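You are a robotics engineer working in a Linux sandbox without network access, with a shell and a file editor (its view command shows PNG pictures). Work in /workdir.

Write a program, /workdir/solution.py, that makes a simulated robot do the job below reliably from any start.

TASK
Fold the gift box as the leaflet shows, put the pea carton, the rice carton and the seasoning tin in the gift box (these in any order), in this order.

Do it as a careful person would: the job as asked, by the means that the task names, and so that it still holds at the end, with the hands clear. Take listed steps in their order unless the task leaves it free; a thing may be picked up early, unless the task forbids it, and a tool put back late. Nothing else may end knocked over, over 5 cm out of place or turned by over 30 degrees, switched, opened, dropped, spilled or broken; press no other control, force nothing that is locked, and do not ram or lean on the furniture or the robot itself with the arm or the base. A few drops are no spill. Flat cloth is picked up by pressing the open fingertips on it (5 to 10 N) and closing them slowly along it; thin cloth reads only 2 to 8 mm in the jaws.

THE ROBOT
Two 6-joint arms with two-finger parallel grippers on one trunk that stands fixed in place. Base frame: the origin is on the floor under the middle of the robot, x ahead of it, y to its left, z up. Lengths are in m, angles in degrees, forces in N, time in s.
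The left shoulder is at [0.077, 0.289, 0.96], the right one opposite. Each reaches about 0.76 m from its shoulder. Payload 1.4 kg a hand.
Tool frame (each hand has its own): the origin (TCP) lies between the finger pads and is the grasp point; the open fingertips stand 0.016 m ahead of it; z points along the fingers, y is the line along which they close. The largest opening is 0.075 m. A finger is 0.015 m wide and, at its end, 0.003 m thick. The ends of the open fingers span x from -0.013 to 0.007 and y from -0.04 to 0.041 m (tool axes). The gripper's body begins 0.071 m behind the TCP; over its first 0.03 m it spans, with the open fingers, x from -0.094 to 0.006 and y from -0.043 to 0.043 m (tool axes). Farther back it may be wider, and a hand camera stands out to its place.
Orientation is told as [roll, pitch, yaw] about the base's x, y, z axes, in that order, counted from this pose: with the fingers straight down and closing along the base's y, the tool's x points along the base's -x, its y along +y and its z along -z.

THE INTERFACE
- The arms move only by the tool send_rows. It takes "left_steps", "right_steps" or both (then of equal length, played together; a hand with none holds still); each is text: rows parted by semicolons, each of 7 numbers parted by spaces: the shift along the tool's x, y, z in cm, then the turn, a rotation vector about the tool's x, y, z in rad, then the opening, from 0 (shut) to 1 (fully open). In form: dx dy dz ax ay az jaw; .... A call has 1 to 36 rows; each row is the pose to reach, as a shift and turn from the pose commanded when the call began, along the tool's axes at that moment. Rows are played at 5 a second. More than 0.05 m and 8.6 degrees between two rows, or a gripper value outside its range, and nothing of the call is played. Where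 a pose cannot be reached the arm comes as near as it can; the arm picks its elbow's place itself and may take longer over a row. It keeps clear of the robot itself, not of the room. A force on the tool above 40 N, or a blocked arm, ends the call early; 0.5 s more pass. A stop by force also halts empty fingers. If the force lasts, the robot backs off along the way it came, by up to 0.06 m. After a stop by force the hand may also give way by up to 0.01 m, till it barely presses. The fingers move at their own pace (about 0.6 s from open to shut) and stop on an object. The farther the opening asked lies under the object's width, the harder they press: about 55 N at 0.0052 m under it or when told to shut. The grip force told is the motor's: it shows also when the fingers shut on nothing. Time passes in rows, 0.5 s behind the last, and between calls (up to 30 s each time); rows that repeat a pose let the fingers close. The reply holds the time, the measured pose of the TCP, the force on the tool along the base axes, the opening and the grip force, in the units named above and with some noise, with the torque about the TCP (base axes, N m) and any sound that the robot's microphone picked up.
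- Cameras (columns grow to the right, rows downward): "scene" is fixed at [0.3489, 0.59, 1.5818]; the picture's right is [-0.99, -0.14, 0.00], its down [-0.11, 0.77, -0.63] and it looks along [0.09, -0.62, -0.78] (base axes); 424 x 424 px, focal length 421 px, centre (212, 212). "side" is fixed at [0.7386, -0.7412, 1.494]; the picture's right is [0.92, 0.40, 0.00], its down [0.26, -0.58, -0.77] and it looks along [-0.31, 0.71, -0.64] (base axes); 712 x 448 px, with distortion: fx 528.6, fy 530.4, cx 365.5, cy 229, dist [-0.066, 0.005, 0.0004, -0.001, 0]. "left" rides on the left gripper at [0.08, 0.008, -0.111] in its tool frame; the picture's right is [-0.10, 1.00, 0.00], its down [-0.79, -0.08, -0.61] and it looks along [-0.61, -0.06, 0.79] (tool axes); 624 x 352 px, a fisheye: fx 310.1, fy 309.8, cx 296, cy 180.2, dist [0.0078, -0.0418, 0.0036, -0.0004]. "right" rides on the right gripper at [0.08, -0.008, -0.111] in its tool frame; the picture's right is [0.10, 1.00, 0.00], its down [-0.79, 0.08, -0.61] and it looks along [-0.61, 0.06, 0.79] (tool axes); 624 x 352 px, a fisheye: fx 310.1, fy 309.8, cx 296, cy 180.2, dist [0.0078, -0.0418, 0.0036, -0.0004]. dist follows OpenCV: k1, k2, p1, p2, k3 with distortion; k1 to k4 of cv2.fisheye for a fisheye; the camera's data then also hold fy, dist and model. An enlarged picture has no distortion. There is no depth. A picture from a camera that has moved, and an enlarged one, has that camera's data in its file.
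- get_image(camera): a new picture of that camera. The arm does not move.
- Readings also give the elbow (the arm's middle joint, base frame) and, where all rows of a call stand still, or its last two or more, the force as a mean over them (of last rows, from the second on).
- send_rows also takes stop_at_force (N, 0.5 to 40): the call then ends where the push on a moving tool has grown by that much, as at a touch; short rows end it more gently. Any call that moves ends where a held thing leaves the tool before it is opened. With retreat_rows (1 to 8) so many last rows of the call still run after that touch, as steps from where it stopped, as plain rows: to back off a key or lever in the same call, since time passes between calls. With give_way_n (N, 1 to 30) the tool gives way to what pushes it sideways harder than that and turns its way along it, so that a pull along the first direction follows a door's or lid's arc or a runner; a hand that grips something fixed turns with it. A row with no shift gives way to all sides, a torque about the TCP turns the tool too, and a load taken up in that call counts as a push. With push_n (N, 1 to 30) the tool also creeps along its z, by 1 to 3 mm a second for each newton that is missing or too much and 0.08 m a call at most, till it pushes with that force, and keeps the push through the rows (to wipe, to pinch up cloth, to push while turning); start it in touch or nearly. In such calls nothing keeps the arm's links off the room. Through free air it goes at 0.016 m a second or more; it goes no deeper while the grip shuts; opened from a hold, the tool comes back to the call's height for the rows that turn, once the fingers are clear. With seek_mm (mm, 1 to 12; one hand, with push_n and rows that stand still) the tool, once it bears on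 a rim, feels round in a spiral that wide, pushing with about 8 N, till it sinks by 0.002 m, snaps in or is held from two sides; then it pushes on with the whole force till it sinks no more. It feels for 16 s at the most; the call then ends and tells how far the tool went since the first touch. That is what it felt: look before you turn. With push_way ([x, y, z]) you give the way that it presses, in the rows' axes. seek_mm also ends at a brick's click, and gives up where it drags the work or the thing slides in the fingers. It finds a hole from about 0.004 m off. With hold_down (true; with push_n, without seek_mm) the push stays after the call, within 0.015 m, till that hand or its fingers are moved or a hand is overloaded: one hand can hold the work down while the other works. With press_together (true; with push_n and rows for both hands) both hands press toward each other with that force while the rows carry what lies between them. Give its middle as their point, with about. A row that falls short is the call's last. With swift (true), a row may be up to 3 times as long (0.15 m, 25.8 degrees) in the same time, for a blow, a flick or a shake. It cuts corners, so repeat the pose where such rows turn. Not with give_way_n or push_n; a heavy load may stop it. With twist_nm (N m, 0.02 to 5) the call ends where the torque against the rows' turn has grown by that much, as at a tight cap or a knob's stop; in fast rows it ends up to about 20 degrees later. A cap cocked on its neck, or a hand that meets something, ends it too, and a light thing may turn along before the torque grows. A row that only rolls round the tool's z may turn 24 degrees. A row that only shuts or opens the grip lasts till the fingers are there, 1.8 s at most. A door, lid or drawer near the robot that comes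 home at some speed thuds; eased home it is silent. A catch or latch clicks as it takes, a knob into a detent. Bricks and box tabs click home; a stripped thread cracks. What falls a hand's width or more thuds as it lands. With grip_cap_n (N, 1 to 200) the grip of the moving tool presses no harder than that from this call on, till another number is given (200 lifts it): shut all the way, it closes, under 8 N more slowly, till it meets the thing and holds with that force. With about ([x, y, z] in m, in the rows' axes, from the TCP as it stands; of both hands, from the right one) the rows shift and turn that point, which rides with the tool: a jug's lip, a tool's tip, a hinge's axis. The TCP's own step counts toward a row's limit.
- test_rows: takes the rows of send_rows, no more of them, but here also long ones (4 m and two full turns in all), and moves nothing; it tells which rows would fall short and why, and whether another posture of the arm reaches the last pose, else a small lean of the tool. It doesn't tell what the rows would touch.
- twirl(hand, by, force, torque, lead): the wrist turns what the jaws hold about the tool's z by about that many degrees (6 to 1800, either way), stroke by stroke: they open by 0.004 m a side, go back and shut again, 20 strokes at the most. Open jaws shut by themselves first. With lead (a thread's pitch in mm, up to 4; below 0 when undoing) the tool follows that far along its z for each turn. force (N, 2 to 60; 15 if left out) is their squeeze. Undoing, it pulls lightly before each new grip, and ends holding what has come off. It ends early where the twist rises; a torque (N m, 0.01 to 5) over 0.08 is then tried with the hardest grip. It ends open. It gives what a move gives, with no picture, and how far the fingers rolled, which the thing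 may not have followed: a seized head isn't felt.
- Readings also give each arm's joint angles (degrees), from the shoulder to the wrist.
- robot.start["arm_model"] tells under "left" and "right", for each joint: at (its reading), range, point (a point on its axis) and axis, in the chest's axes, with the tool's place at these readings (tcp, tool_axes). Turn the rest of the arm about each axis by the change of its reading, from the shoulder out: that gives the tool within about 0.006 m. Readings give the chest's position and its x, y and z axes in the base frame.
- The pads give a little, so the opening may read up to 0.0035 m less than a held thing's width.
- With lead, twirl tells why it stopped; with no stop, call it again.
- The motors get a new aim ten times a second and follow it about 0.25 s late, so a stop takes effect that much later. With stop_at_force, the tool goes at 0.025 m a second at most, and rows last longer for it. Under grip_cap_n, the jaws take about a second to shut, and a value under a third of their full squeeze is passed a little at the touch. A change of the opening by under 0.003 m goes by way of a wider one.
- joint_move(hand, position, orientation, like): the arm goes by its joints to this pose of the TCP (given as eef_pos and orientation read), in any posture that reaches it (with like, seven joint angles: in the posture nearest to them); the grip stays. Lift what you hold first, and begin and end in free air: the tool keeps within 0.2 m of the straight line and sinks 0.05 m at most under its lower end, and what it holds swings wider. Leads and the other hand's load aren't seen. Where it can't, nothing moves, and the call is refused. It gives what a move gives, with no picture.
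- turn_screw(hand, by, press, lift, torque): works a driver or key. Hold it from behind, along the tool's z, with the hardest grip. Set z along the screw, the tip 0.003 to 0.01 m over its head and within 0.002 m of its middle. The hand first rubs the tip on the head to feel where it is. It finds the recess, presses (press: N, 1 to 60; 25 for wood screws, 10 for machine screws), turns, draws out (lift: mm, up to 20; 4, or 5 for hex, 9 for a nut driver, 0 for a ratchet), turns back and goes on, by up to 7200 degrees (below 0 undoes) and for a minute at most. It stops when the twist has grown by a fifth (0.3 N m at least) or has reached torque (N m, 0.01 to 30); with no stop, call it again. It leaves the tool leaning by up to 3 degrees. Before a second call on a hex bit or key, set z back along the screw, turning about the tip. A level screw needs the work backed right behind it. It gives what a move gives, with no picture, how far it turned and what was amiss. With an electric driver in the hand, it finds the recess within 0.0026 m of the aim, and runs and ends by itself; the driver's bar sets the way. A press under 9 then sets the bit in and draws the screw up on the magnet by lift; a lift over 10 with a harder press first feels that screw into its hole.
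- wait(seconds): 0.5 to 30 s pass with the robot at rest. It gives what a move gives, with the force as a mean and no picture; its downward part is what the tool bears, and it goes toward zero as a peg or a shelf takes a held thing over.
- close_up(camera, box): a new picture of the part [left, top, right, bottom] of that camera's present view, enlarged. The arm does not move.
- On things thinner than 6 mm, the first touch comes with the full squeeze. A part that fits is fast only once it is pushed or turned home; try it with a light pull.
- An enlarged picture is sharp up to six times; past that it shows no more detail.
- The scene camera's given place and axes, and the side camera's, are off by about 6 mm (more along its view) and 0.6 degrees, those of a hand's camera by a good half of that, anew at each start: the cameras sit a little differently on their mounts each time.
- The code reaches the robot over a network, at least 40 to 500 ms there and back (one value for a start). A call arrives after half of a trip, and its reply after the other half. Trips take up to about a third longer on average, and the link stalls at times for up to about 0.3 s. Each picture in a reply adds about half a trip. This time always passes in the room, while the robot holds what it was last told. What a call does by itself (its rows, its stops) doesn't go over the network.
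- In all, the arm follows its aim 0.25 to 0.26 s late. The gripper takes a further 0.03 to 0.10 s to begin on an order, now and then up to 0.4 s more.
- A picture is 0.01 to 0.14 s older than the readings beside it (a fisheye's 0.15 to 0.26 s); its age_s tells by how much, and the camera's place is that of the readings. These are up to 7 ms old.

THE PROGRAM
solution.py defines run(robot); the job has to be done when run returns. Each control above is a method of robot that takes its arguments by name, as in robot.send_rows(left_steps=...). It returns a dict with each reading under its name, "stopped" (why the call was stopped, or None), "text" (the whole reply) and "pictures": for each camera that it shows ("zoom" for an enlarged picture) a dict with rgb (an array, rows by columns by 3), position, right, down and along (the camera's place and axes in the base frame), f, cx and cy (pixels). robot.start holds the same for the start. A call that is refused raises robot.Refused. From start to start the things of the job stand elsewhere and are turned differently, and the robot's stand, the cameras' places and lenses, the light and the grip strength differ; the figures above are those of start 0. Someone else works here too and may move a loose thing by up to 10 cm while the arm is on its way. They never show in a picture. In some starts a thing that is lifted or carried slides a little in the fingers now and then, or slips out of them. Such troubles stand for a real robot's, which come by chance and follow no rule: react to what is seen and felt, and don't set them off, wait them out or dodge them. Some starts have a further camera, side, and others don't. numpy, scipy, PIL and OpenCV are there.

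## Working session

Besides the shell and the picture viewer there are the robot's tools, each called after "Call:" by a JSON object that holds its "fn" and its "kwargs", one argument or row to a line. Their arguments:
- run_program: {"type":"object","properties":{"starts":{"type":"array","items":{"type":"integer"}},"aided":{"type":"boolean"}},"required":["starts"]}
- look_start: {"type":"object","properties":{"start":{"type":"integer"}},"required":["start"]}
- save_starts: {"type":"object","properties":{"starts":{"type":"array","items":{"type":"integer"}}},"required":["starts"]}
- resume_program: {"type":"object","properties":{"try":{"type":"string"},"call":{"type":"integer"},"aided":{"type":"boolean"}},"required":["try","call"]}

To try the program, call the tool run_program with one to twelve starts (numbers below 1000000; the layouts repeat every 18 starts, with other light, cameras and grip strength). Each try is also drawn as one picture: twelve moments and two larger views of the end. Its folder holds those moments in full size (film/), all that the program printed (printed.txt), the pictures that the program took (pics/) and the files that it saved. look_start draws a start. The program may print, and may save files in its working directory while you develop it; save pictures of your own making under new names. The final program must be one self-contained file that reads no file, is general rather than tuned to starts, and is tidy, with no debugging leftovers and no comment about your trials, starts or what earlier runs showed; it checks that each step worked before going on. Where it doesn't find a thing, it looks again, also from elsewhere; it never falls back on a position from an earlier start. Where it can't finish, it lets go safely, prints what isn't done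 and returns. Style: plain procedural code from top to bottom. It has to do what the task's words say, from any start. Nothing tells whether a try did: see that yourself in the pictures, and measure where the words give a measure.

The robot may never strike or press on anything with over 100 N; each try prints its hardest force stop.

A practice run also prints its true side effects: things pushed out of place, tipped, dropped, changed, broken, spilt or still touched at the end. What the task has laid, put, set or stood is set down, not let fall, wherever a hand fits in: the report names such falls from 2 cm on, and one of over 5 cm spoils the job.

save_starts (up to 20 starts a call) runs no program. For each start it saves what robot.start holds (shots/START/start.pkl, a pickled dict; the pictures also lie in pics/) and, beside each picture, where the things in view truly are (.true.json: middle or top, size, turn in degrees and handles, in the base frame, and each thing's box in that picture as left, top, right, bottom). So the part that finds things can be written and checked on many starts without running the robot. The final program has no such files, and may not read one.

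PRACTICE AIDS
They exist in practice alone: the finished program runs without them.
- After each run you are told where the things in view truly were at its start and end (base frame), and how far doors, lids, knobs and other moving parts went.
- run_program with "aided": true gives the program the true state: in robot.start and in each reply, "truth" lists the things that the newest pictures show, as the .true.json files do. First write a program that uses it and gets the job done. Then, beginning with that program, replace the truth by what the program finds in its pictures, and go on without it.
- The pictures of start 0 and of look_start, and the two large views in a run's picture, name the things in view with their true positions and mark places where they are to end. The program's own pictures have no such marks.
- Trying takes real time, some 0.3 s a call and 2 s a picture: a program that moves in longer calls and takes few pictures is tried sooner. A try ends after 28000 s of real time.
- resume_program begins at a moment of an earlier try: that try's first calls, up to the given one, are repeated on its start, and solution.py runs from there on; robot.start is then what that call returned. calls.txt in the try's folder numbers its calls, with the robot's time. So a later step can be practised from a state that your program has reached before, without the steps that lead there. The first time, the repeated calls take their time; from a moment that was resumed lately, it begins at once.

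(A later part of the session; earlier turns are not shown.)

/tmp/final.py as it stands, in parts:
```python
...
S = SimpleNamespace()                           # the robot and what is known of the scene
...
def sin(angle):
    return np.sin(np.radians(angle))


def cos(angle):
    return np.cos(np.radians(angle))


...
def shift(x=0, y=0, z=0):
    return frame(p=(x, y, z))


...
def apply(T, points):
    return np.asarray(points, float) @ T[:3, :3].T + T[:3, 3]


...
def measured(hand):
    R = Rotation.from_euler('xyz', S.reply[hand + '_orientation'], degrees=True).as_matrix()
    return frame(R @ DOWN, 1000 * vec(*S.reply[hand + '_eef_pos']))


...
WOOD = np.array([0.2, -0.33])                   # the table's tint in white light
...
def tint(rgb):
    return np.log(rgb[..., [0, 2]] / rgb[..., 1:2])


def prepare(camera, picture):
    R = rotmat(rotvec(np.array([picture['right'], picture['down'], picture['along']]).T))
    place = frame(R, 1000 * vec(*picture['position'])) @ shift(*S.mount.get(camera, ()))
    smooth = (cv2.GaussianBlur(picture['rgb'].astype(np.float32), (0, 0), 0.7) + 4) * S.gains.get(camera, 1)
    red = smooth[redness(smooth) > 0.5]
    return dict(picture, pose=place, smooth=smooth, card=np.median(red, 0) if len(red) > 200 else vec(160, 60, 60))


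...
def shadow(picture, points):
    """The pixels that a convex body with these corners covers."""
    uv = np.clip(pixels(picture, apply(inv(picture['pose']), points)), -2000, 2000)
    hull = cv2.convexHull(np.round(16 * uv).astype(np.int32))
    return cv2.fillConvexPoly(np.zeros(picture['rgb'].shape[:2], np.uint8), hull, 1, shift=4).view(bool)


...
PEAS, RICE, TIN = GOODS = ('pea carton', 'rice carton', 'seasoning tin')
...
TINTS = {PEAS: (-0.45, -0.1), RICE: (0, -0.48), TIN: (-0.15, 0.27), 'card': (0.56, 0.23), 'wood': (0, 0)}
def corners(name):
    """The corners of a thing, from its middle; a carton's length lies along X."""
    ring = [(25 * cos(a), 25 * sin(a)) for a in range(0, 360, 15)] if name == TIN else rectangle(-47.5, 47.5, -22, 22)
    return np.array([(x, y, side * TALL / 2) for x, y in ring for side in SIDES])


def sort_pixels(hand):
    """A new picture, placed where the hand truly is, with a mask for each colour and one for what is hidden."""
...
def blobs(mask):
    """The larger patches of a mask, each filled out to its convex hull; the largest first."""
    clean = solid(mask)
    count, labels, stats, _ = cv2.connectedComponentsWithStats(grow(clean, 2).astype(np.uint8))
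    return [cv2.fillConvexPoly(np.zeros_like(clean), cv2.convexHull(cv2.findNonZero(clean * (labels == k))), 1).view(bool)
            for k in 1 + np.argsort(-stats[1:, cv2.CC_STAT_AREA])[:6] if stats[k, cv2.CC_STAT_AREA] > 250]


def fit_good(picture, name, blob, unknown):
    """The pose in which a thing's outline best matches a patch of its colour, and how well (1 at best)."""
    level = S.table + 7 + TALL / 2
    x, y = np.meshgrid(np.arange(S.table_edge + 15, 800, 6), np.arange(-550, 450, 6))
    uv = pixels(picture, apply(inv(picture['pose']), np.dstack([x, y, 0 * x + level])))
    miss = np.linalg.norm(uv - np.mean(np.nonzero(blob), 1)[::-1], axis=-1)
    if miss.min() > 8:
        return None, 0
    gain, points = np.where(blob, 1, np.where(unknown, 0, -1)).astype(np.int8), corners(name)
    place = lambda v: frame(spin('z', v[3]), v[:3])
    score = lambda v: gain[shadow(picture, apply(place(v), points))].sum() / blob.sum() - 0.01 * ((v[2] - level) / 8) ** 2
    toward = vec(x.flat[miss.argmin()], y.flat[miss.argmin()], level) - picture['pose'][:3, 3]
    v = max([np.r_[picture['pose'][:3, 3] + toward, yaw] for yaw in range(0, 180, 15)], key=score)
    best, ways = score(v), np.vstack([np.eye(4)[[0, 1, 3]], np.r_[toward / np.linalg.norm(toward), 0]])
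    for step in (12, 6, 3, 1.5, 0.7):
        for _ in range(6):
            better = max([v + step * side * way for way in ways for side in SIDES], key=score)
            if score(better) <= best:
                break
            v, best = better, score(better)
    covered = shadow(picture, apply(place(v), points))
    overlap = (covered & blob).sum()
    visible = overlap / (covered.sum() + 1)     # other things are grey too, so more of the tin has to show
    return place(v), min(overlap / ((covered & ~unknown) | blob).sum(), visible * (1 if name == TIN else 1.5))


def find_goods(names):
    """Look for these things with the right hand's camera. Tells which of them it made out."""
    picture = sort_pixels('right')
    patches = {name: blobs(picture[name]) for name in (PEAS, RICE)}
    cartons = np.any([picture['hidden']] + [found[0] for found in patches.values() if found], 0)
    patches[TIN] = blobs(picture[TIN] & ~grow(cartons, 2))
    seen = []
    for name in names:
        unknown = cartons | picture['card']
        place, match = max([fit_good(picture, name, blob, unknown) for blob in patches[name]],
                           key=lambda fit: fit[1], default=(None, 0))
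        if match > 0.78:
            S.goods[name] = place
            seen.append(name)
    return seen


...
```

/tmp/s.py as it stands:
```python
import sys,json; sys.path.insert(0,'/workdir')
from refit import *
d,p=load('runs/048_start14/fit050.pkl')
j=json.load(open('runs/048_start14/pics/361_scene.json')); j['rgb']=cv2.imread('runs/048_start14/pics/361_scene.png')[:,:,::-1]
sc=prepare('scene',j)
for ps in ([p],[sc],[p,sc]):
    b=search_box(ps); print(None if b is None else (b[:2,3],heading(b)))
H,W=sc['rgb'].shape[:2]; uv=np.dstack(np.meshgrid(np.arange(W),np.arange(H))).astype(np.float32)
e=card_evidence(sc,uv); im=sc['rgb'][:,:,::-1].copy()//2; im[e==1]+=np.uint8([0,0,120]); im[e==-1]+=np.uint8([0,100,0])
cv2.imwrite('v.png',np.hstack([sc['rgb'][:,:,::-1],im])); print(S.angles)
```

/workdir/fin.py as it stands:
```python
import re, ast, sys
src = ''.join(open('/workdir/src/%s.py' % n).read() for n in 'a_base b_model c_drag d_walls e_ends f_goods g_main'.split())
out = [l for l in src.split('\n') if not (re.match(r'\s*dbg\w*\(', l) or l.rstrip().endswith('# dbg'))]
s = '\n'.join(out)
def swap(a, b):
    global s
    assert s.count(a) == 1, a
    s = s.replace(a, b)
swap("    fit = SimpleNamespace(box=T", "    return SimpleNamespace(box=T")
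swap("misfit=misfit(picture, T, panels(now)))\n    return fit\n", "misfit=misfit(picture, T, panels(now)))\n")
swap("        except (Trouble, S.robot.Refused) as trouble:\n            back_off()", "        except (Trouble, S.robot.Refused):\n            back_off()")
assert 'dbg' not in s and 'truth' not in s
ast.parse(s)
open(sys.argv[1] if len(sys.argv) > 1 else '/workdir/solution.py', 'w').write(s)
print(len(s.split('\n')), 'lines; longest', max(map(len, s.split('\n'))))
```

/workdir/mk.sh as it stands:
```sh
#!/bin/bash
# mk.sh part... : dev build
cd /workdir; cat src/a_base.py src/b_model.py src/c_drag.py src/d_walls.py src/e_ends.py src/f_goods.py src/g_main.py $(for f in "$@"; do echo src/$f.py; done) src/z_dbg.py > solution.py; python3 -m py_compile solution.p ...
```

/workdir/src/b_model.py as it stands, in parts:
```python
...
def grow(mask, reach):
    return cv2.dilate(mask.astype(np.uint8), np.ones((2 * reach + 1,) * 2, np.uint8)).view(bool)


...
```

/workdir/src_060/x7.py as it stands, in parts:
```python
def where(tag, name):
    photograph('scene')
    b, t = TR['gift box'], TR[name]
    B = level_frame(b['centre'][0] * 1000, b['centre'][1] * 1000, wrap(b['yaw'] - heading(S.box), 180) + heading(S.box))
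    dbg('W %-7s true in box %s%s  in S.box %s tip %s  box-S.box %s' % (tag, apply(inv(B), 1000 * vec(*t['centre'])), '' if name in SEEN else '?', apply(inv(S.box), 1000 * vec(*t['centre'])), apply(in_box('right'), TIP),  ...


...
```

View /workdir/v.png

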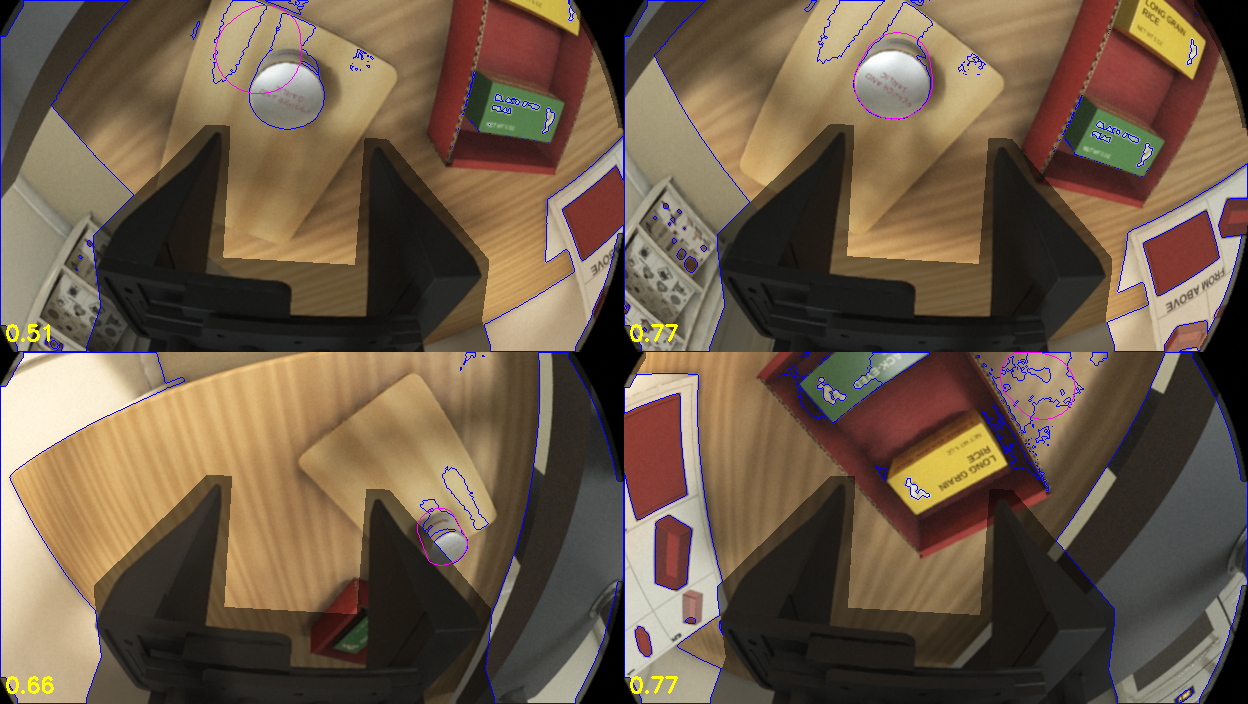

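```bash
cd /workdir; ./mk.sh; python3 fin.py /tmp/final.py; cat > t16.py <<'E'
import pickle, sys, numpy as np, cv2, glob, warnings
warnings.simplefilter('ignore')
src = open('/tmp/final.py').read(); M = type(sys)('m'); exec(src, M.__dict__)
from multiprocessing import Pool
np.set_printoptions(precision=2, suppress=True, linewidth=200)
def load(f):
    d = pickle.load(open(f, 'rb')); vars(M.S).update(d['S']); M.S.reply = d['reply']; t = d['truth']
    if not t or not hasattr(M.S, 'table_edge') or np.linalg.norm(M.measured('right')[:3, 3] - 1000 * np.array(d['pic']['position'])) > 150: return None
    def photo(c):
        p = M.prepare(c, d['pic']); p['pose'] = p['pose'] @ M.shift(*d['S']['mount'].get(c, ())) if 'mount' in d['S'] else p['pose'] @ M.shift(*np.median(d['S']['offsets'][c] or [np.zeros(3)], 0)); return p
    M.photograph = photo
    return d
def one(f):
    d = load(f)
    if d is None or d['name'] != M.TIN: return None
    t = d['truth']; p = M.sort_pixels('right')
    c = 1000 * np.array(t['centre'])
    lid = M.shadow(p, c + [(13 * M.cos(a), 13 * M.sin(a), 22) for a in range(0, 360, 30)]) & ~p['hidden']
    if lid.sum() < 80: return None
    tt = (M.tint(p['smooth']) - M.WOOD) @ np.array(M.TINTS[M.TIN]) / (np.array(M.TINTS[M.TIN]) ** 2).sum()
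    table = M.shadow(p, [(x, y, 740) for x in (M.S.table_edge + 40, 480) for y in (-330, -100)]) & ~p['hidden'] & ~M.shadow(p, c + 1.7 * M.corners(M.TIN)) & (p[M.TIN] | p['wood'])
    return f.split('/')[1], np.percentile(tt[lid], 50), np.percentile(tt[table], 98) if table.sum() > 500 else np.nan, c[2] < 768
if __name__ == '__main__':
    fs = sorted(sum([glob.glob('/workdir/runs/%s/good*.pkl' % a) for a in sys.argv[1:]], []))
    fs = [f[9:] for f in fs]
    R = [r for r in Pool(2).map(one, fs, 4) if r]
    for k in sorted({r[0] for r in R}):
        print(k, 'lid', np.array([r[1] for r in R if r[0] == k and not r[3]])[:7], 'box', np.array([r[1] for r in R if r[0] == k and r[3]])[:2], 'glare', np.nanmax([r[2] for r in R if r[0] == k]).round(2))
E
python3 t16.py '068_*' '063_*' '060_*' '059_*' '056_*'
```

```text
1441 lines; longest 124
056_start25 lid [0.16 0.9  0.14] box [1.02] glare 0.31
056_start32 lid [1.01 0.93 0.99 0.95] box [1.09] glare 0.33
056_start34 lid [1.   1.   1.16 1.2  1.02 1.02 1.02] box [] glare 0.37
056_start36 lid [0.05 0.53 1.04] box [1.06] glare 0.38
056_start37 lid [1.06 1.09 1.09 1.21 0.95] box [1.] glare 0.28
056_start38 lid [1.09 1.02 1.01] box [1.12] glare 0.55
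056_start39 lid [1.01 1.01 1.15] box [1.11] glare 0.37
056_start40 lid [1.25 1.25 1.05] box [1.07] glare 0.64
059_start41 lid [1.09 1.09 0.99] box [1.04] glare 0.35
059_start42 lid [0.04 0.03 1.18] box [1.06] glare 0.41
059_start44 lid [1.14 1.18 1.36] box [1.14] glare 0.41
059_start46 lid [1.34 1.21 1.34] box [1.32] glare 0.59
059_start47 lid [0.93 0.94 1.1  0.94] box [1.01] glare 0.36
059_start48 lid [1.   1.04 1.17] box [1.06] glare 0.35
060_start43 lid [1.14 1.4  1.37] box [1.31] glare 0.36
060_start45 lid [1.01] box [1.12] glare nan
060_start49 lid [1.03 1.06 1.08] box [1.   0.99] glare 0.36
060_start50 lid [ 0.52 -0.03  0.94] box [1.04] glare 0.18
060_start51 lid [1.07 1.08 0.94 0.93 0.95 1.09 0.91] box [1.29] glare 0.67
060_start52 lid [1.1  1.08 0.98] box [1.11] glare 0.93
060_start53 lid [1.08 1.07 1.14] box [1.07] glare 1.13
060_start54 lid [0.32 1.16 1.34] box [1.16] glare 0.52
063_start46 lid [1.34 1.23 1.17] box [1.33] glare 0.71
063_start48 lid [1.02] box [] glare 0.23
063_start50 lid [ 0.54 -0.03  0.93] box [1.05] glare 0.18
063_start54 lid [0.32 1.07 1.35] box [1.13] glare 0.47
063_start55 lid [1.05 1.16 1.09 1.15 1.14] box [1.04] glare 0.88
063_start56 lid [1.18 1.12 1.07 0.87 1.05] box [1.09] glare 0.46
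068_start48 lid [1.02 1.06 1.2 ] box [1.06] glare 0.38
068_start57 lid [1.07 1.04 1.32] box [1.19] glare 0.53
068_start58 lid [1.42 1.44 1.25 1.38 1.33 1.31 1.46] box [1.17] glare 0.63
068_start59 lid [1.] box [] glare 0.3
068_start60 lid [1.03 1.03 1.14] box [1.03] glare 0.5
068_start61 lid [1.   1.03 1.04 0.98] box [1.] glare 0.31
068_start62 lid [0.98 1.03 1.06] box [1.13] glare 0.29
068_start64 lid [1.19 1.17 1.2 ] box [1.18] glare 0.35
```

```bash
cd /workdir; cat > t17.py <<'E'
from t16 import *
def fit(picture, blob, unknown, pts):
    old = M.corners; M.corners = lambda n: pts
    try: return M.fit_good(picture, M.TIN, blob, unknown)
    finally: M.corners = old
def one(f):
    d = load(f)
    if d is None or d['name'] != M.TIN: return None
    t = d['truth']; p = M.sort_pixels('right'); c = 1000 * np.array(t['centre'])
    tt = (M.tint(p['smooth']) - M.WOOD) @ np.array(M.TINTS[M.TIN]) / (np.array(M.TINTS[M.TIN]) ** 2).sum()
    patches = {n: M.blobs(p[n]) for n in (M.PEAS, M.RICE)}
    cartons = np.any([p['hidden']] + [found[0] for found in patches.values() if found], 0)
    full = M.corners(M.TIN); lid = full[full[:, 2] > 0]; out = []
    for tag, th, pts in (('loose', 0, full), ('strict', 0.75, full), ('lid', 0.75, lid)):
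        for blob in M.blobs(p[M.TIN] & (tt > th) & ~M.grow(cartons, 2)):
            place, match = fit(p, blob, cartons | p['card'], pts)
            if match > 0.6:
                L = M.shadow(p, M.apply(place, lid))
                out.append((tag, match, np.linalg.norm(place[:2, 3] - c[:2]), (L & (tt > 0.75) & p[M.TIN]).sum() / (L.sum() + 1), place[2, 3] - c[2]))
    return f, c[2] < 768, M.measured('right')[2, 3] - 740, out
if __name__ == '__main__':
    fs = sorted(sum([glob.glob('runs/%s/good*.pkl' % a) for a in sys.argv[1:]], []))
    R = [r for r in Pool(2).map(one, fs, 4) if r]
    pickle.dump(R, open('/tmp/tin.pkl', 'wb'))
E
time python3 t17.py '068_*' '063_*' '060_*' '059_*' '056_*'; cat > t18.py <<'E'
import pickle, numpy as np
R = pickle.load(open('/tmp/tin.pkl', 'rb')); print(len(R))
for r in R:
    for o in r[3]:
        if o[2] > 25 and o[1] > 0.7: print('FALSE', r[0][5:-4], r[1], round(r[2]), o[0], np.round(o[1:], 2))
for name, sel in (('survey', lambda r: not r[1] and r[2] > 160), ('hover', lambda r: not r[1] and r[2] <= 160), ('box', lambda r: r[1])):
    for tags in (['loose'], ['strict'], ['lid'], ['strict', 'lid'], ['loose', 'strict', 'lid']):
        B = [max([o for o in r[3] if o[0] in tags and o[2] <= 25], key=lambda o: o[1], default=None) for r in R if sel(r)]
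        G = np.array([b[1:] for b in B if b and b[1] > 0.78])
        print(name, tags, len(B), '>.78', len(G), '>.85', (G[:, 0] > 0.85).sum(), 'err', np.percentile(G[:, 1], [50, 90, 100]).round(1), 'lidshare', np.percentile(G[:, 2], [0, 10]).round(2))
E
python3 t18.py
```

```text
242
FALSE 056_start25/good059 False 124 lid [ 0.72 29.17  0.72 -1.85]
FALSE 056_start25/good062 True 229 loose [ 0.74 95.6   0.63 13.26]
FALSE 056_start25/good062 True 229 strict [ 0.75 91.18  0.76 -1.33]
FALSE 056_start25/good062 True 229 lid [ 0.78 25.92  0.8  15.3 ]
FALSE 056_start25/good062 True 229 lid [ 0.75 91.18  0.76 -1.33]
FALSE 056_start32/good045 False 240 lid [ 0.71 66.02  0.59  3.12]
FALSE 056_start34/good116 False 128 loose [7.7000e-01 2.3416e+02 9.4000e-01 1.9000e-01]
FALSE 056_start34/good116 False 128 strict [  0.77 235.13   0.95  -0.88]
FALSE 056_start34/good124 False 128 loose [  0.77 230.66   0.93   1.23]
FALSE 056_start34/good124 False 128 strict [  0.77 227.9    0.97   1.23]
FALSE 056_start36/good004 False 239 strict [  0.75 412.38   0.66  -3.  ]
FALSE 056_start36/good004 False 239 lid [  0.82 400.13   0.71  -3.6 ]
FALSE 056_start36/good048 False 240 lid [  0.77 386.08   0.78  -7.77]
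FALSE 056_start36/good064 True 224 lid [ 0.79 32.38  0.82 18.27]
FALSE 056_start37/good007 False 200 loose [ 7.7000e-01  3.0936e+02  2.9000e-01 -1.0000e-02]
FALSE 056_start37/good007 False 200 strict [  0.89  28.85   0.97 -16.74]
FALSE 056_start37/good007 False 200 strict [ 7.2000e-01  3.1396e+02  2.7000e-01 -3.0000e+00]
FALSE 056_start37/good049 False 201 loose [ 0.96 28.16  0.92 -5.23]
FALSE 056_start37/good049 False 201 strict [ 0.88 32.72  0.93 -9.69]
FALSE 056_start37/good049 False 201 lid [  0.74 287.     0.63  -3.  ]
FALSE 056_start38/good005 False 239 strict [  0.77 333.62   0.96 -12.13]
FALSE 056_start38/good005 False 239 lid [ 8.8000e-01  3.2236e+02  9.7000e-01 -1.0000e-02]
FALSE 056_start38/good042 False 240 strict [  0.77 347.78   0.98  -5.33]
FALSE 056_start38/good042 False 240 lid [  0.82 335.33   0.96   1.04]
FALSE 056_start38/good057 False 127 loose [  0.7  256.54   0.     0.85]
FALSE 056_start39/good057 False 121 strict [  0.74 291.09   0.    -5.84]
FALSE 056_start40/good059 True 222 lid [ 0.78 25.    0.82 15.2 ]
FALSE 059_start42/good047 False 219 loose [  0.94  26.2    0.84 -22.54]
FALSE 059_start42/good047 False 219 strict [  0.86  25.61   0.78 -19.29]
FALSE 059_start42/good062 True 214 lid [ 0.76 29.77  0.78 17.33]
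FALSE 059_start43/good005 False 238 lid [  0.74 192.42   0.84 -12.32]
FALSE 059_start43/good044 False 240 lid [  0.72 197.76   0.82  -3.51]
FALSE 059_start45/good008 False 219 lid [  0.88  26.04   0.74 -12.94]
FALSE 059_start47/good067 True 224 loose [ 0.84 96.25  0.26  4.  ]
FALSE 059_start48/good071 True 216 lid [ 0.78 31.03  0.79 19.96]
FALSE 060_start43/good060 True 219 lid [ 0.76 33.55  0.84 16.38]
FALSE 060_start45/good046 False 222 lid [ 0.76 27.31  0.63 -8.21]
FALSE 060_start45/good060 True 227 lid [ 0.75 31.5   0.84 15.63]
FALSE 060_start49/good063 False 127 lid [  0.7  300.89   0.74   1.99]
FALSE 060_start49/good070 True 194 loose [  0.71 355.     0.65   4.  ]
FALSE 060_start50/good061 True 221 lid [ 0.77 27.74  0.82 15.16]
FALSE 060_start53/good045 False 240 strict [7.7000e-01 1.8653e+02 6.8000e-01 1.0000e-01]
FALSE 060_start53/good045 False 240 lid [  0.72 172.82   0.75   6.78]
FALSE 060_start53/good060 True 226 loose [ 0.7  74.4   0.15  3.33]
FALSE 060_start54/good004 False 238 loose [ 0.98 26.29  0.9  -4.73]
FALSE 060_start54/good004 False 238 lid [  0.8  437.88   0.77  -2.45]
FALSE 060_start54/good046 False 240 lid [  0.77 441.86   0.73  -3.  ]
FALSE 060_start54/good059 False 131 lid [  0.82 227.44   0.92   1.52]
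FALSE 060_start54/good062 True 217 lid [ 0.77 32.94  0.84 15.06]
FALSE 063_start46/good055 False 131 loose [  0.7  367.7    0.66  -3.  ]
FALSE 063_start46/good055 False 131 strict [  0.73 366.54   0.68  -0.77]
FALSE 063_start50/good068 True 223 lid [ 0.78 27.97  0.81 15.86]
FALSE 063_start54/good006 False 239 loose [ 0.97 27.12  0.91 -4.18]
FALSE 063_start54/good006 False 239 lid [  0.79 446.24   0.75  -9.25]
FALSE 063_start54/good048 False 240 loose [  0.71 478.85   0.    -1.52]
FALSE 063_start54/good048 False 240 lid [  0.86 447.68   0.73  -7.01]
FALSE 063_start54/good064 True 216 strict [  0.74 119.07   0.88   4.  ]
FALSE 063_start54/good064 True 216 lid [ 0.75 38.14  0.82 13.86]
FALSE 063_start54/good064 True 216 lid [  0.74 119.07   0.88   4.  ]
FALSE 063_start55/good005 False 241 lid [  0.73 278.05   0.72   4.  ]
FALSE 063_start55/good007 False 221 strict [  0.89  25.17   0.96 -15.68]
FALSE 063_start55/good044 False 240 lid [  0.76 281.29   0.68  -2.03]
FALSE 063_start55/good056 False 125 strict [  0.81 347.78   0.     1.56]
FALSE 063_start55/good056 False 125 lid [  0.87 294.16   0.62  -8.32]
FALSE 063_start55/good061 True 223 strict [ 0.78 69.97  0.63 -2.61]
FALSE 068_start58/good060 False 218 strict [  0.71 401.74   0.   -10.51]
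FALSE 068_start58/good062 False 171 loose [  0.76 122.41   0.     8.35]
FALSE 068_start58/good071 False 172 loose [  0.75 122.97   0.     4.86]
FALSE 068_start58/good081 False 172 loose [  0.77 121.25   0.     6.93]
FALSE 068_start58/good089 True 216 lid [ 0.74 32.58  0.83 12.7 ]
FALSE 068_start60/good060 True 218 lid [ 0.78 32.67  0.83 21.15]
FALSE 068_start61/good062 True 220 lid [ 0.79 33.62  0.81 18.17]
FALSE 068_start62/good042 False 240 strict [  0.85  27.63   0.92 -15.24]
FALSE 068_start62/good053 False 131 strict [  0.9  336.     0.    -7.05]
FALSE 068_start62/good053 False 131 lid [  0.88 271.52   0.72  -4.62]
survey ['loose'] 152 >.78 86 >.85 78 err [10.  19.2 23.8] lidshare [0.27 0.75]
survey ['strict'] 152 >.78 75 >.85 65 err [11.2 22.5 24.7] lidshare [0.67 0.82]
survey ['lid'] 152 >.78 32 >.85 20 err [ 7.7 17.8 19. ] lidshare [0.71 0.75]
survey ['strict', 'lid'] 152 >.78 80 >.85 70 err [11.2 22.5 24.7] lidshare [0.68 0.82]
survey ['loose', 'strict', 'lid'] 152 >.78 88 >.85 82 err [10.1 20.6 23.8] lidshare [0.27 0.76]
hover ['loose'] 56 >.78 46 >.85 44 err [ 4.1 10.1 14.3] lidshare [0.81 0.9 ]
hover ['strict'] 56 >.78 50 >.85 48 err [ 5.7 10.4 12.5] lidshare [0.91 0.96]
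hover ['lid'] 56 >.78 50 >.85 47 err [ 3.6 12.1 19.5] lidshare [0.8  0.87]
hover ['strict', 'lid'] 56 >.78 56 >.85 56 err [ 5.3  9.3 12.8] lidshare [0.92 0.95]
hover ['loose', 'strict', 'lid'] 56 >.78 56 >.85 56 err [ 5.   9.5 14.3] lidshare [0.88 0.93]
box ['loose'] 34 >.78 33 >.85 33 err [ 9.  16.4 21.5] lidshare [0.77 0.84]
box ['strict'] 34 >.78 34 >.85 27 err [ 8.9 15.9 22.8] lidshare [0.75 0.8 ]
box ['lid'] 34 >.78 13 >.85 5 err [15.8 20.7 24.1] lidshare [0.77 0.79]
box ['strict', 'lid'] 34 >.78 34 >.85 27 err [ 8.9 15.9 22.8] lidshare [0.75 0.8 ]
box ['loose', 'strict', 'lid'] 34 >.78 34 >.85 34 err [ 8.9 15.8 21.5] lidshare [0.77 0.84]
real	0m59.869s
user	1m49.375s
sys	0m2.429s
```

```bash
cd /workdir; python3 - <<'E'
def sub(f, a, b, n=1):
    s = open('src/'+f).read(); assert s.count(a) == n, (f, a, s.count(a)); open('src/'+f, 'w').write(s.replace(a, b))
sub('f_goods.py', '''def fit_good(picture, name, blob, unknown):
    """The pose in which a thing's outline best matches a patch of its colour, and how well (1 at best)."""
''', '''def fit_good(picture, points, blob, unknown, to_show):
    """The pose in which a body with these corners best matches a patch, and how well (1 at best).

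    The match drops where less than the share to_show of the body is seen."""
''')
sub('f_goods.py', "    gain, points = np.where(blob, 1, np.where(unknown, 0, -1)).astype(np.int8), corners(name)\n", "    gain = np.where(blob, 1, np.where(unknown, 0, -1)).astype(np.int8)\n")
sub('f_goods.py', '''    visible = overlap / (covered.sum() + 1)     # other things are grey too, so more of the tin has to show
    return place(v), min(overlap / ((covered & ~unknown) | blob).sum(), visible * (1 if name == TIN else 1.5))
''', '''    return place(v), min(overlap / ((covered & ~unknown) | blob).sum(), overlap / (covered.sum() + 1) / to_show)


def fit_tin(picture, grey, unknown):
    """The poses that the tin may have, each with its match. Glare is greyish too, but less so than the lid."""
    pure = grey & ((tint(picture['smooth']) - WOOD) @ TINTS[TIN] > 0.75 * np.dot(TINTS[TIN], TINTS[TIN]))
    body = corners(TIN)
    lid = body[body[:, 2] > 0]
    fits = [fit_good(picture, body, blob, unknown, 1) for blob in blobs(grey)]
    if TIN in S.goods:      # where the tin is expected, less will do
        others = [fit_good(picture, part, blob, unknown, 1) for blob in blobs(pure) for part in (body, lid)]
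        fits += [(T, match) for T, match in others if match and np.linalg.norm((T - S.goods[TIN])[:2, 3]) < 45]
    return [(T, match) for T, match in fits if match and pure[shadow(picture, apply(T, lid))].mean() > 0.4]
''')
sub('f_goods.py', '''    patches[TIN] = blobs(picture[TIN] & ~grow(cartons, 2))
    seen = []
    for name in names:
        unknown = cartons | picture['card']
        place, match = max([fit_good(picture, name, blob, unknown) for blob in patches[name]],
                           key=lambda fit: fit[1], default=(None, 0))
''', '''    unknown, seen = cartons | picture['card'], []
    for name in names:
        if name == TIN:
            fits = fit_tin(picture, picture[TIN] & ~grow(cartons, 2), unknown)
        else:
            fits = [fit_good(picture, corners(name), blob, unknown, 0.67) for blob in patches[name]]
        place, match = max(fits, key=lambda fit: fit[1], default=(None, 0))
''')
E
./mk.sh; python3 fin.py /tmp/final.py; cat > t19.py <<'E'
from t16 import *
def one(f):
    d = load(f)
    if d is None: return None
    name = d['name']; c = 1000 * np.array(d['truth']['centre'])
    prior = M.S.goods.get(name); M.S.goods = dict(M.S.goods)
    seen = M.find_goods([name])
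    return f, name, c[2] < 768, M.measured('right')[2, 3] - 740, np.linalg.norm(M.S.goods[name][:2, 3] - c[:2]) if seen else np.nan
if __name__ == '__main__':
    fs = sorted(sum([glob.glob('runs/%s/good*.pkl' % a) for a in sys.argv[1:]], []))
    R = [r for r in Pool(2).map(one, fs, 4) if r]
    for r in R:
        if r[4] > 35: print('FALSE', r)
    for tag, sel in (('survey', lambda r: not r[2] and r[3] > 160), ('hover', lambda r: not r[2] and r[3] <= 160), ('box', lambda r: r[2])):
        for n in M.GOODS:
            e = np.array([r[4] for r in R if sel(r) and r[1] == n]); print(tag, n, len(e), (e < 35).sum(), np.nanpercentile(e, [50, 90, 100]).round(1))
E
time python3 t19.py '068_*' '063_*' '060_*' '059_*' '056_*'
```

```text
1455 lines; longest 124
FALSE ('runs/056_start38/good006.pkl', 'pea carton', np.False_, np.float64(239.19999999999993), np.float64(35.47520260689144))
FALSE ('runs/059_start44/good004.pkl', 'rice carton', np.False_, np.float64(239.19999999999993), np.float64(44.153675204551234))
FALSE ('runs/059_start44/good042.pkl', 'rice carton', np.False_, np.float64(239.5), np.float64(44.55636345048334))
survey pea carton 95 72 [11.8 25.2 35.5]
survey rice carton 89 71 [10.8 21.9 44.6]
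survey seasoning tin 152 88 [10.4 21.3 28.2]
hover pea carton 36 36 [3.7 7.6 8.4]
hover rice carton 38 38 [3.5 5.7 8.9]
hover seasoning tin 56 56 [ 5.   9.5 14.3]
box pea carton 41 41 [16.9 27.9 33.2]
box rice carton 41 41 [ 7.9 19.8 23.9]
box seasoning tin 34 34 [ 8.9 15.8 21.5]
real	1m10.397s
user	2m6.723s
sys	0m4.951s
```

```bash
cd /workdir; rm -rf src_068; cp -r src src_068
```

```text
(no output)
```

Call:
{"fn": "run_program", "kwargs": {
  "starts": [59,63,65,66,67,68,69,70,71,72],
  "aided": true
}}

```text
start 59: the program ran to its end; ended at 793 s after 439 calls; force stops 0; side effects: none; picture: runs/069_start59/film.png
truly, at the start (base frame, m): gift box middle [0.507, 0.171, 0.741], turned -94.0 degrees; pea carton middle [0.514, -0.19, 0.772], turned 3.0 degrees; gift box inside top [0.511, 0.171, 0.743], turned -94.0 degrees; rice carton middle [0.519, -0.274, 0.772], turned 3.0 degrees; seasoning tin middle [0.401, -0.239, 0.772], turned -87.0 degrees; gift box right front ear middle [0.404, 0.037, 0.741], turned to 0.0 degrees (shut 90.0, open 0.0); gift box front wall middle [0.412, 0.178, 0.741], turned to 0.0 degrees (shut 90.0, open 0.0); gift box right outer wall middle [0.498, 0.032, 0.741], turned to 0.0 degrees (shut 90.0, open 0.0); gift box right wall top middle [0.496, 0.002, 0.741], turned to 0.0 degrees (shut 90.0, open 0.0); gift box right inner wall middle [0.494, -0.028, 0.741], turned to 0.0 degrees (shut 90.0, open 0.0); gift box left front ear middle [0.422, 0.318, 0.741], turned to 0.0 degrees (shut 90.0, open 0.0); gift box left outer wall middle [0.516, 0.311, 0.741], turned to 0.0 degrees (shut 90.0, open 0.0); gift box right back ear middle [0.592, 0.025, 0.741], turned to 0.0 degrees (shut 90.0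, open 0.0); gift box back wall middle [0.603, 0.165, 0.741], turned to 0.0 degrees (shut 90.0, open 0.0); gift box left wall top middle [0.518, 0.341, 0.741], turned to 0.0 degrees (shut 90.0, open 0.0); maple board middle [0.469, -0.235, 0.745], turned -87.0 degrees
truly, at the end (base frame, m): gift box middle [0.407, 0.077, 0.741], turned 145.0 degrees; pea carton middle [0.454, 0.034, 0.765], turned 55.0 degrees; gift box inside top [0.404, 0.074, 0.743], turned 145.0 degrees; rice carton middle [0.361, 0.111, 0.765], turned 56.0 degrees; seasoning tin middle [0.419, 0.08, 0.765], turned -32.0 degrees; maple board middle [0.469, -0.235, 0.745], turned -87.0 degrees; gift box right front ear middle [0.339, 0.172, 0.767], turned to 89.6 degrees (shut 90.0, open 0.0); gift box right wall top middle [0.317, 0.141, 0.795], turned to 89.6 degrees (shut 90.0, open 0.0); gift box right outer wall middle [0.314, 0.143, 0.768], turned to 89.5 degrees (shut 90.0, open 0.0); gift box right inner wall middle [0.32, 0.139, 0.768], turned to 89.7 degrees (shut 90.0, open 0.0); gift box front wall middle [0.447, 0.134, 0.768], turned to 89.6 degrees (shut 90.0, open 0.0); gift box right back ear middle [0.295, 0.11, 0.767], turned to 89.6 degrees (shut 90.0, open 0.0); gift box left back ear middle [0.474, -0.017, 0.767], turned to 89.6 degrees (shut 90.0, open 0.0); gift box back wall middle [0.367, 0.021, 0.768], turned to 90.3 degrees (shut 90.0, open 0.0); gift box left wall top middle [0.497, 0.014, 0.795], turned to 88.9 degrees (shut 90.0, open 0.0); gift box left outer wall middle [0.499, 0.012, 0.768], turned to 89.5 degrees (shut 90.0, open 0.0)
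truly, parts that move: gift box right front ear turns from 90 (shut) to 0 (open) degrees: 0 at the start, -6.3 to 154.9 on the way, 89.6 at the end; gift box front wall turns from 90 (shut) to 0 (open) degrees: 0 at the start, 0 to 139 on the way, 89.6 at the end; gift box right outer wall turns from 90 (shut) to 0 (open) degrees: 0 at the start, -1.9 to 90.5 on the way, 89.5 at the end; gift box right wall top turns from 90 (shut) to 0 (open) degrees: 0 at the start, 0 to 99.4 on the way, 89.6 at the end; gift box right inner wall turns from 90 (shut) to 0 (open) degrees: 0 at the start, 0 to 108.7 on the way, 89.7 at the end; gift box left front ear turns from 90 (shut) to 0 (open) degrees: 0 at the start, -6.3 to 148 on the way, 89.6 at the end; gift box left outer wall turns from 90 (shut) to 0 (open) degrees: 0 at the start, 0 to 90.7 on the way, 89.5 at the end; gift box right back ear turns from 90 (shut) to 0 (open) degrees: 0 at the start, -51.3 to 148.3 on the way, 89.6 at the end

start 63: the program ran to its end; ended at 779 s after 490 calls; force stops 0; side effects: none; picture: runs/069_start63/film.png
truly, at the start (base frame, m): gift box middle [0.386, 0.311, 0.741], turned 68.0 degrees; pea carton middle [0.518, -0.198, 0.772], turned 111.0 degrees; gift box inside top [0.382, 0.313, 0.743], turned 68.0 degrees; rice carton middle [0.596, -0.167, 0.772], turned 111.0 degrees; seasoning tin middle [0.599, -0.291, 0.772], turned 21.0 degrees; gift box left wall top middle [0.321, 0.154, 0.741], turned to 0.0 degrees (shut 90.0, open 0.0); gift box left outer wall middle [0.333, 0.182, 0.741], turned to 0.0 degrees (shut 90.0, open 0.0); gift box left inner wall middle [0.31, 0.127, 0.741], turned to 0.0 degrees (shut 90.0, open 0.0);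 gift box left back ear middle [0.245, 0.217, 0.741], turned to 0.0 degrees (shut 90.0, open 0.0); gift box left front ear middle [0.42, 0.145, 0.741], turned to 0.0 degrees (shut 90.0, open 0.0); gift box back wall middle [0.298, 0.348, 0.741], turned to 0.0 degrees (shut 90.0, open 0.0); gift box front wall middle [0.474, 0.275, 0.741], turned to 0.0 degrees (shut 90.0, open 0.0); gift box right outer wall middle [0.44, 0.441, 0.741], turned to 0.0 degrees (shut 90.0, open 0.0); maple board middle [0.575, -0.227, 0.745], turned 21.0 degrees; gift box right back ear middle [0.353, 0.477, 0.741], turned to 0.0 degrees (shut 90.0, open 0.0); gift box right front ear middle [0.527, 0.405, 0.741], turned to 0.0 degrees (shut 90.0, open 0.0)
truly, at the end (base frame, m): gift box middle [0.342, 0.082, 0.741], turned -34.0 degrees; pea carton middle [0.393, 0.048, 0.765], turned -124.0 degrees; gift box inside top [0.345, 0.085, 0.743], turned -34.0 degrees; rice carton middle [0.296, 0.12, 0.765], turned -126.0 degrees; seasoning tin middle [0.334, 0.09, 0.765], turned -26.0 degrees; gift box left back ear middle [0.272, 0.175, 0.767], turned to 89.6 degrees (shut 90.0, open 0.0); gift box left wall top middle [0.251, 0.143, 0.795], turned to 87.9 degrees (shut 90.0, open 0.0); maple board middle [0.575, -0.227, 0.745], turned 21.0 degrees; gift box back wall middle [0.381, 0.14, 0.768], turned to 89.6 degrees (shut 90.0, open 0.0); gift box left outer wall middle [0.248, 0.145, 0.768], turned to 89.5 degrees (shut 90.0, open 0.0); gift box left inner wall middle [0.254, 0.141, 0.769], turned to 91.3 degrees (shut 90.0, open 0.0); gift box right front ear middle [0.413, -0.011, 0.767], turned to 89.6 degrees (shut 90.0, open 0.0); gift box front wall middle [0.304, 0.024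, 0.768], turned to 89.8 degrees (shut 90.0, open 0.0); gift box right wall top middle [0.434, 0.021, 0.795], turned to 88.7 degrees (shut 90.0, open 0.0); gift box left front ear middle [0.23, 0.111, 0.767], turned to 89.6 degrees (shut 90.0, open 0.0); gift box right outer wall middle [0.437, 0.019, 0.768], turned to 89.5 degrees (shut 90.0, open 0.0)
truly, parts that move: gift box left wall top turns from 90 (shut) to 0 (open) degrees: 0 at the start, 0 to 99.4 on the way, 87.9 at the end; gift box left outer wall turns from 90 (shut) to 0 (open) degrees: 0 at the start, -0.1 to 90.6 on the way, 89.5 at the end; gift box left inner wall turns from 90 (shut) to 0 (open) degrees: 0 at the start, 0 to 110.8 on the way, 91.3 at the end; gift box left back ear turns from 90 (shut) to 0 (open) degrees: 0 at the start, -5.3 to 153.3 on the way, 89.6 at the end; gift box left front ear turns from 90 (shut) to 0 (open) degrees: 0 at the start, -55.4 to 146.8 on the way, 89.6 at the end; gift box back wall turns from 90 (shut) to 0 (open) degrees: 0 at the start, 0 to 138.4 on the way, 89.6 at the end; gift box front wall turns from 90 (shut) to 0 (open) degrees: 0 at the start, -0.2 to 155.5 on the way, 89.8 at the end; gift box right outer wall turns from 90 (shut) to 0 (open) degrees: 0 at the start, 0 to 90.6 on the way, 89.5 at the end

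start 65: the program ran to its end; ended at 750 s after 459 calls; force stops 1, the hardest at 40 N; side effects: none; picture: runs/069_start65/film.png
truly, at the start (base frame, m): gift box middle [0.455, 0.202, 0.741], turned -99.0 degrees; pea carton middle [0.445, -0.312, 0.772], turned 178.0 degrees; gift box inside top [0.459, 0.201, 0.743], turned -99.0 degrees; rice carton middle [0.448, -0.228, 0.772], turned 178.0 degrees; seasoning tin middle [0.562, -0.274, 0.772], turned 88.0 degrees; gift box right front ear middle [0.34, 0.077, 0.741], turned to 0.0 degrees (shut 90.0, open 0.0); gift box front wall middle [0.36, 0.216, 0.741], turned to 0.0 degrees (shut 90.0, open 0.0); gift box right outer wall middle [0.433, 0.063, 0.741], turned to 0.0 degrees (shut 90.0, open 0.0); gift box right wall top middle [0.429, 0.034, 0.741], turned to 0.0 degrees (shut 90.0, open 0.0); gift box right inner wall middle [0.424, 0.005, 0.741], turned to 0.0 degrees (shut 90.0, open 0.0); gift box right back ear middle [0.527, 0.048, 0.741], turned to 0.0 degrees (shut 90.0, open 0.0); gift box left front ear middle [0.383, 0.355, 0.741], turned to 0.0 degrees (shut 90.0, open 0.0); gift box back wall middle [0.549, 0.187, 0.741], turned to 0.0 degrees (shut 90.0, open 0.0); gift box left outer wall middle [0.476, 0.34, 0.741], turned to 0.0 degrees (shut 90.0, open 0.0); gift box left wall top middle [0.48, 0.37, 0.741], turned to 0.0 degrees (shut 90.0, open 0.0); gift box left inner wall middle [0.485, 0.399, 0.741], turned to 0.0 degrees (shut 90.0, open 0.0)
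truly, at the end (base frame, m): gift box middle [0.347, 0.075, 0.741], turned 145.0 degrees; pea carton middle [0.396, 0.038, 0.765], turned -125.0 degrees; gift box inside top [0.344, 0.072, 0.743], turned 145.0 degrees; rice carton middle [0.3, 0.111, 0.765], turned -125.0 degrees; seasoning tin middle [0.344, 0.078, 0.765], turned 60.0 degrees; maple board middle [0.494, -0.272, 0.745], turned 88.0 degrees; gift box right front ear middle [0.279, 0.17, 0.767], turned to 89.6 degrees (shut 90.0, open 0.0); gift box right wall top middle [0.257, 0.139, 0.795], turned to 89.1 degrees (shut 90.0, open 0.0); gift box left back ear middle [0.414, -0.021, 0.768], turned to 89.6 degrees (shut 90.0, open 0.0); gift box right outer wall middle [0.254, 0.141, 0.768], turned to 89.4 degrees (shut 90.0, open 0.0); gift box right inner wall middle [0.26, 0.136, 0.769], turned to 90.2 degrees (shut 90.0, open 0.0); gift box front wall middle [0.387, 0.132, 0.768], turned to 89.6 degrees (shut 90.0, open 0.0); gift box left wall top middle [0.437, 0.012, 0.795], turned to 89.3 degrees (shut 90.0, open 0.0); gift box back wall middle [0.306, 0.018, 0.768], turned to 87.0 degrees (shut 90.0, open 0.0); gift box left outer wall middle [0.44, 0.01, 0.768], turned to 89.4 degrees (shut 90.0, open 0.0); gift box left inner wall middle [0.434, 0.014, 0.769], turned to 89.9 degrees (shut 90.0, open 0.0)
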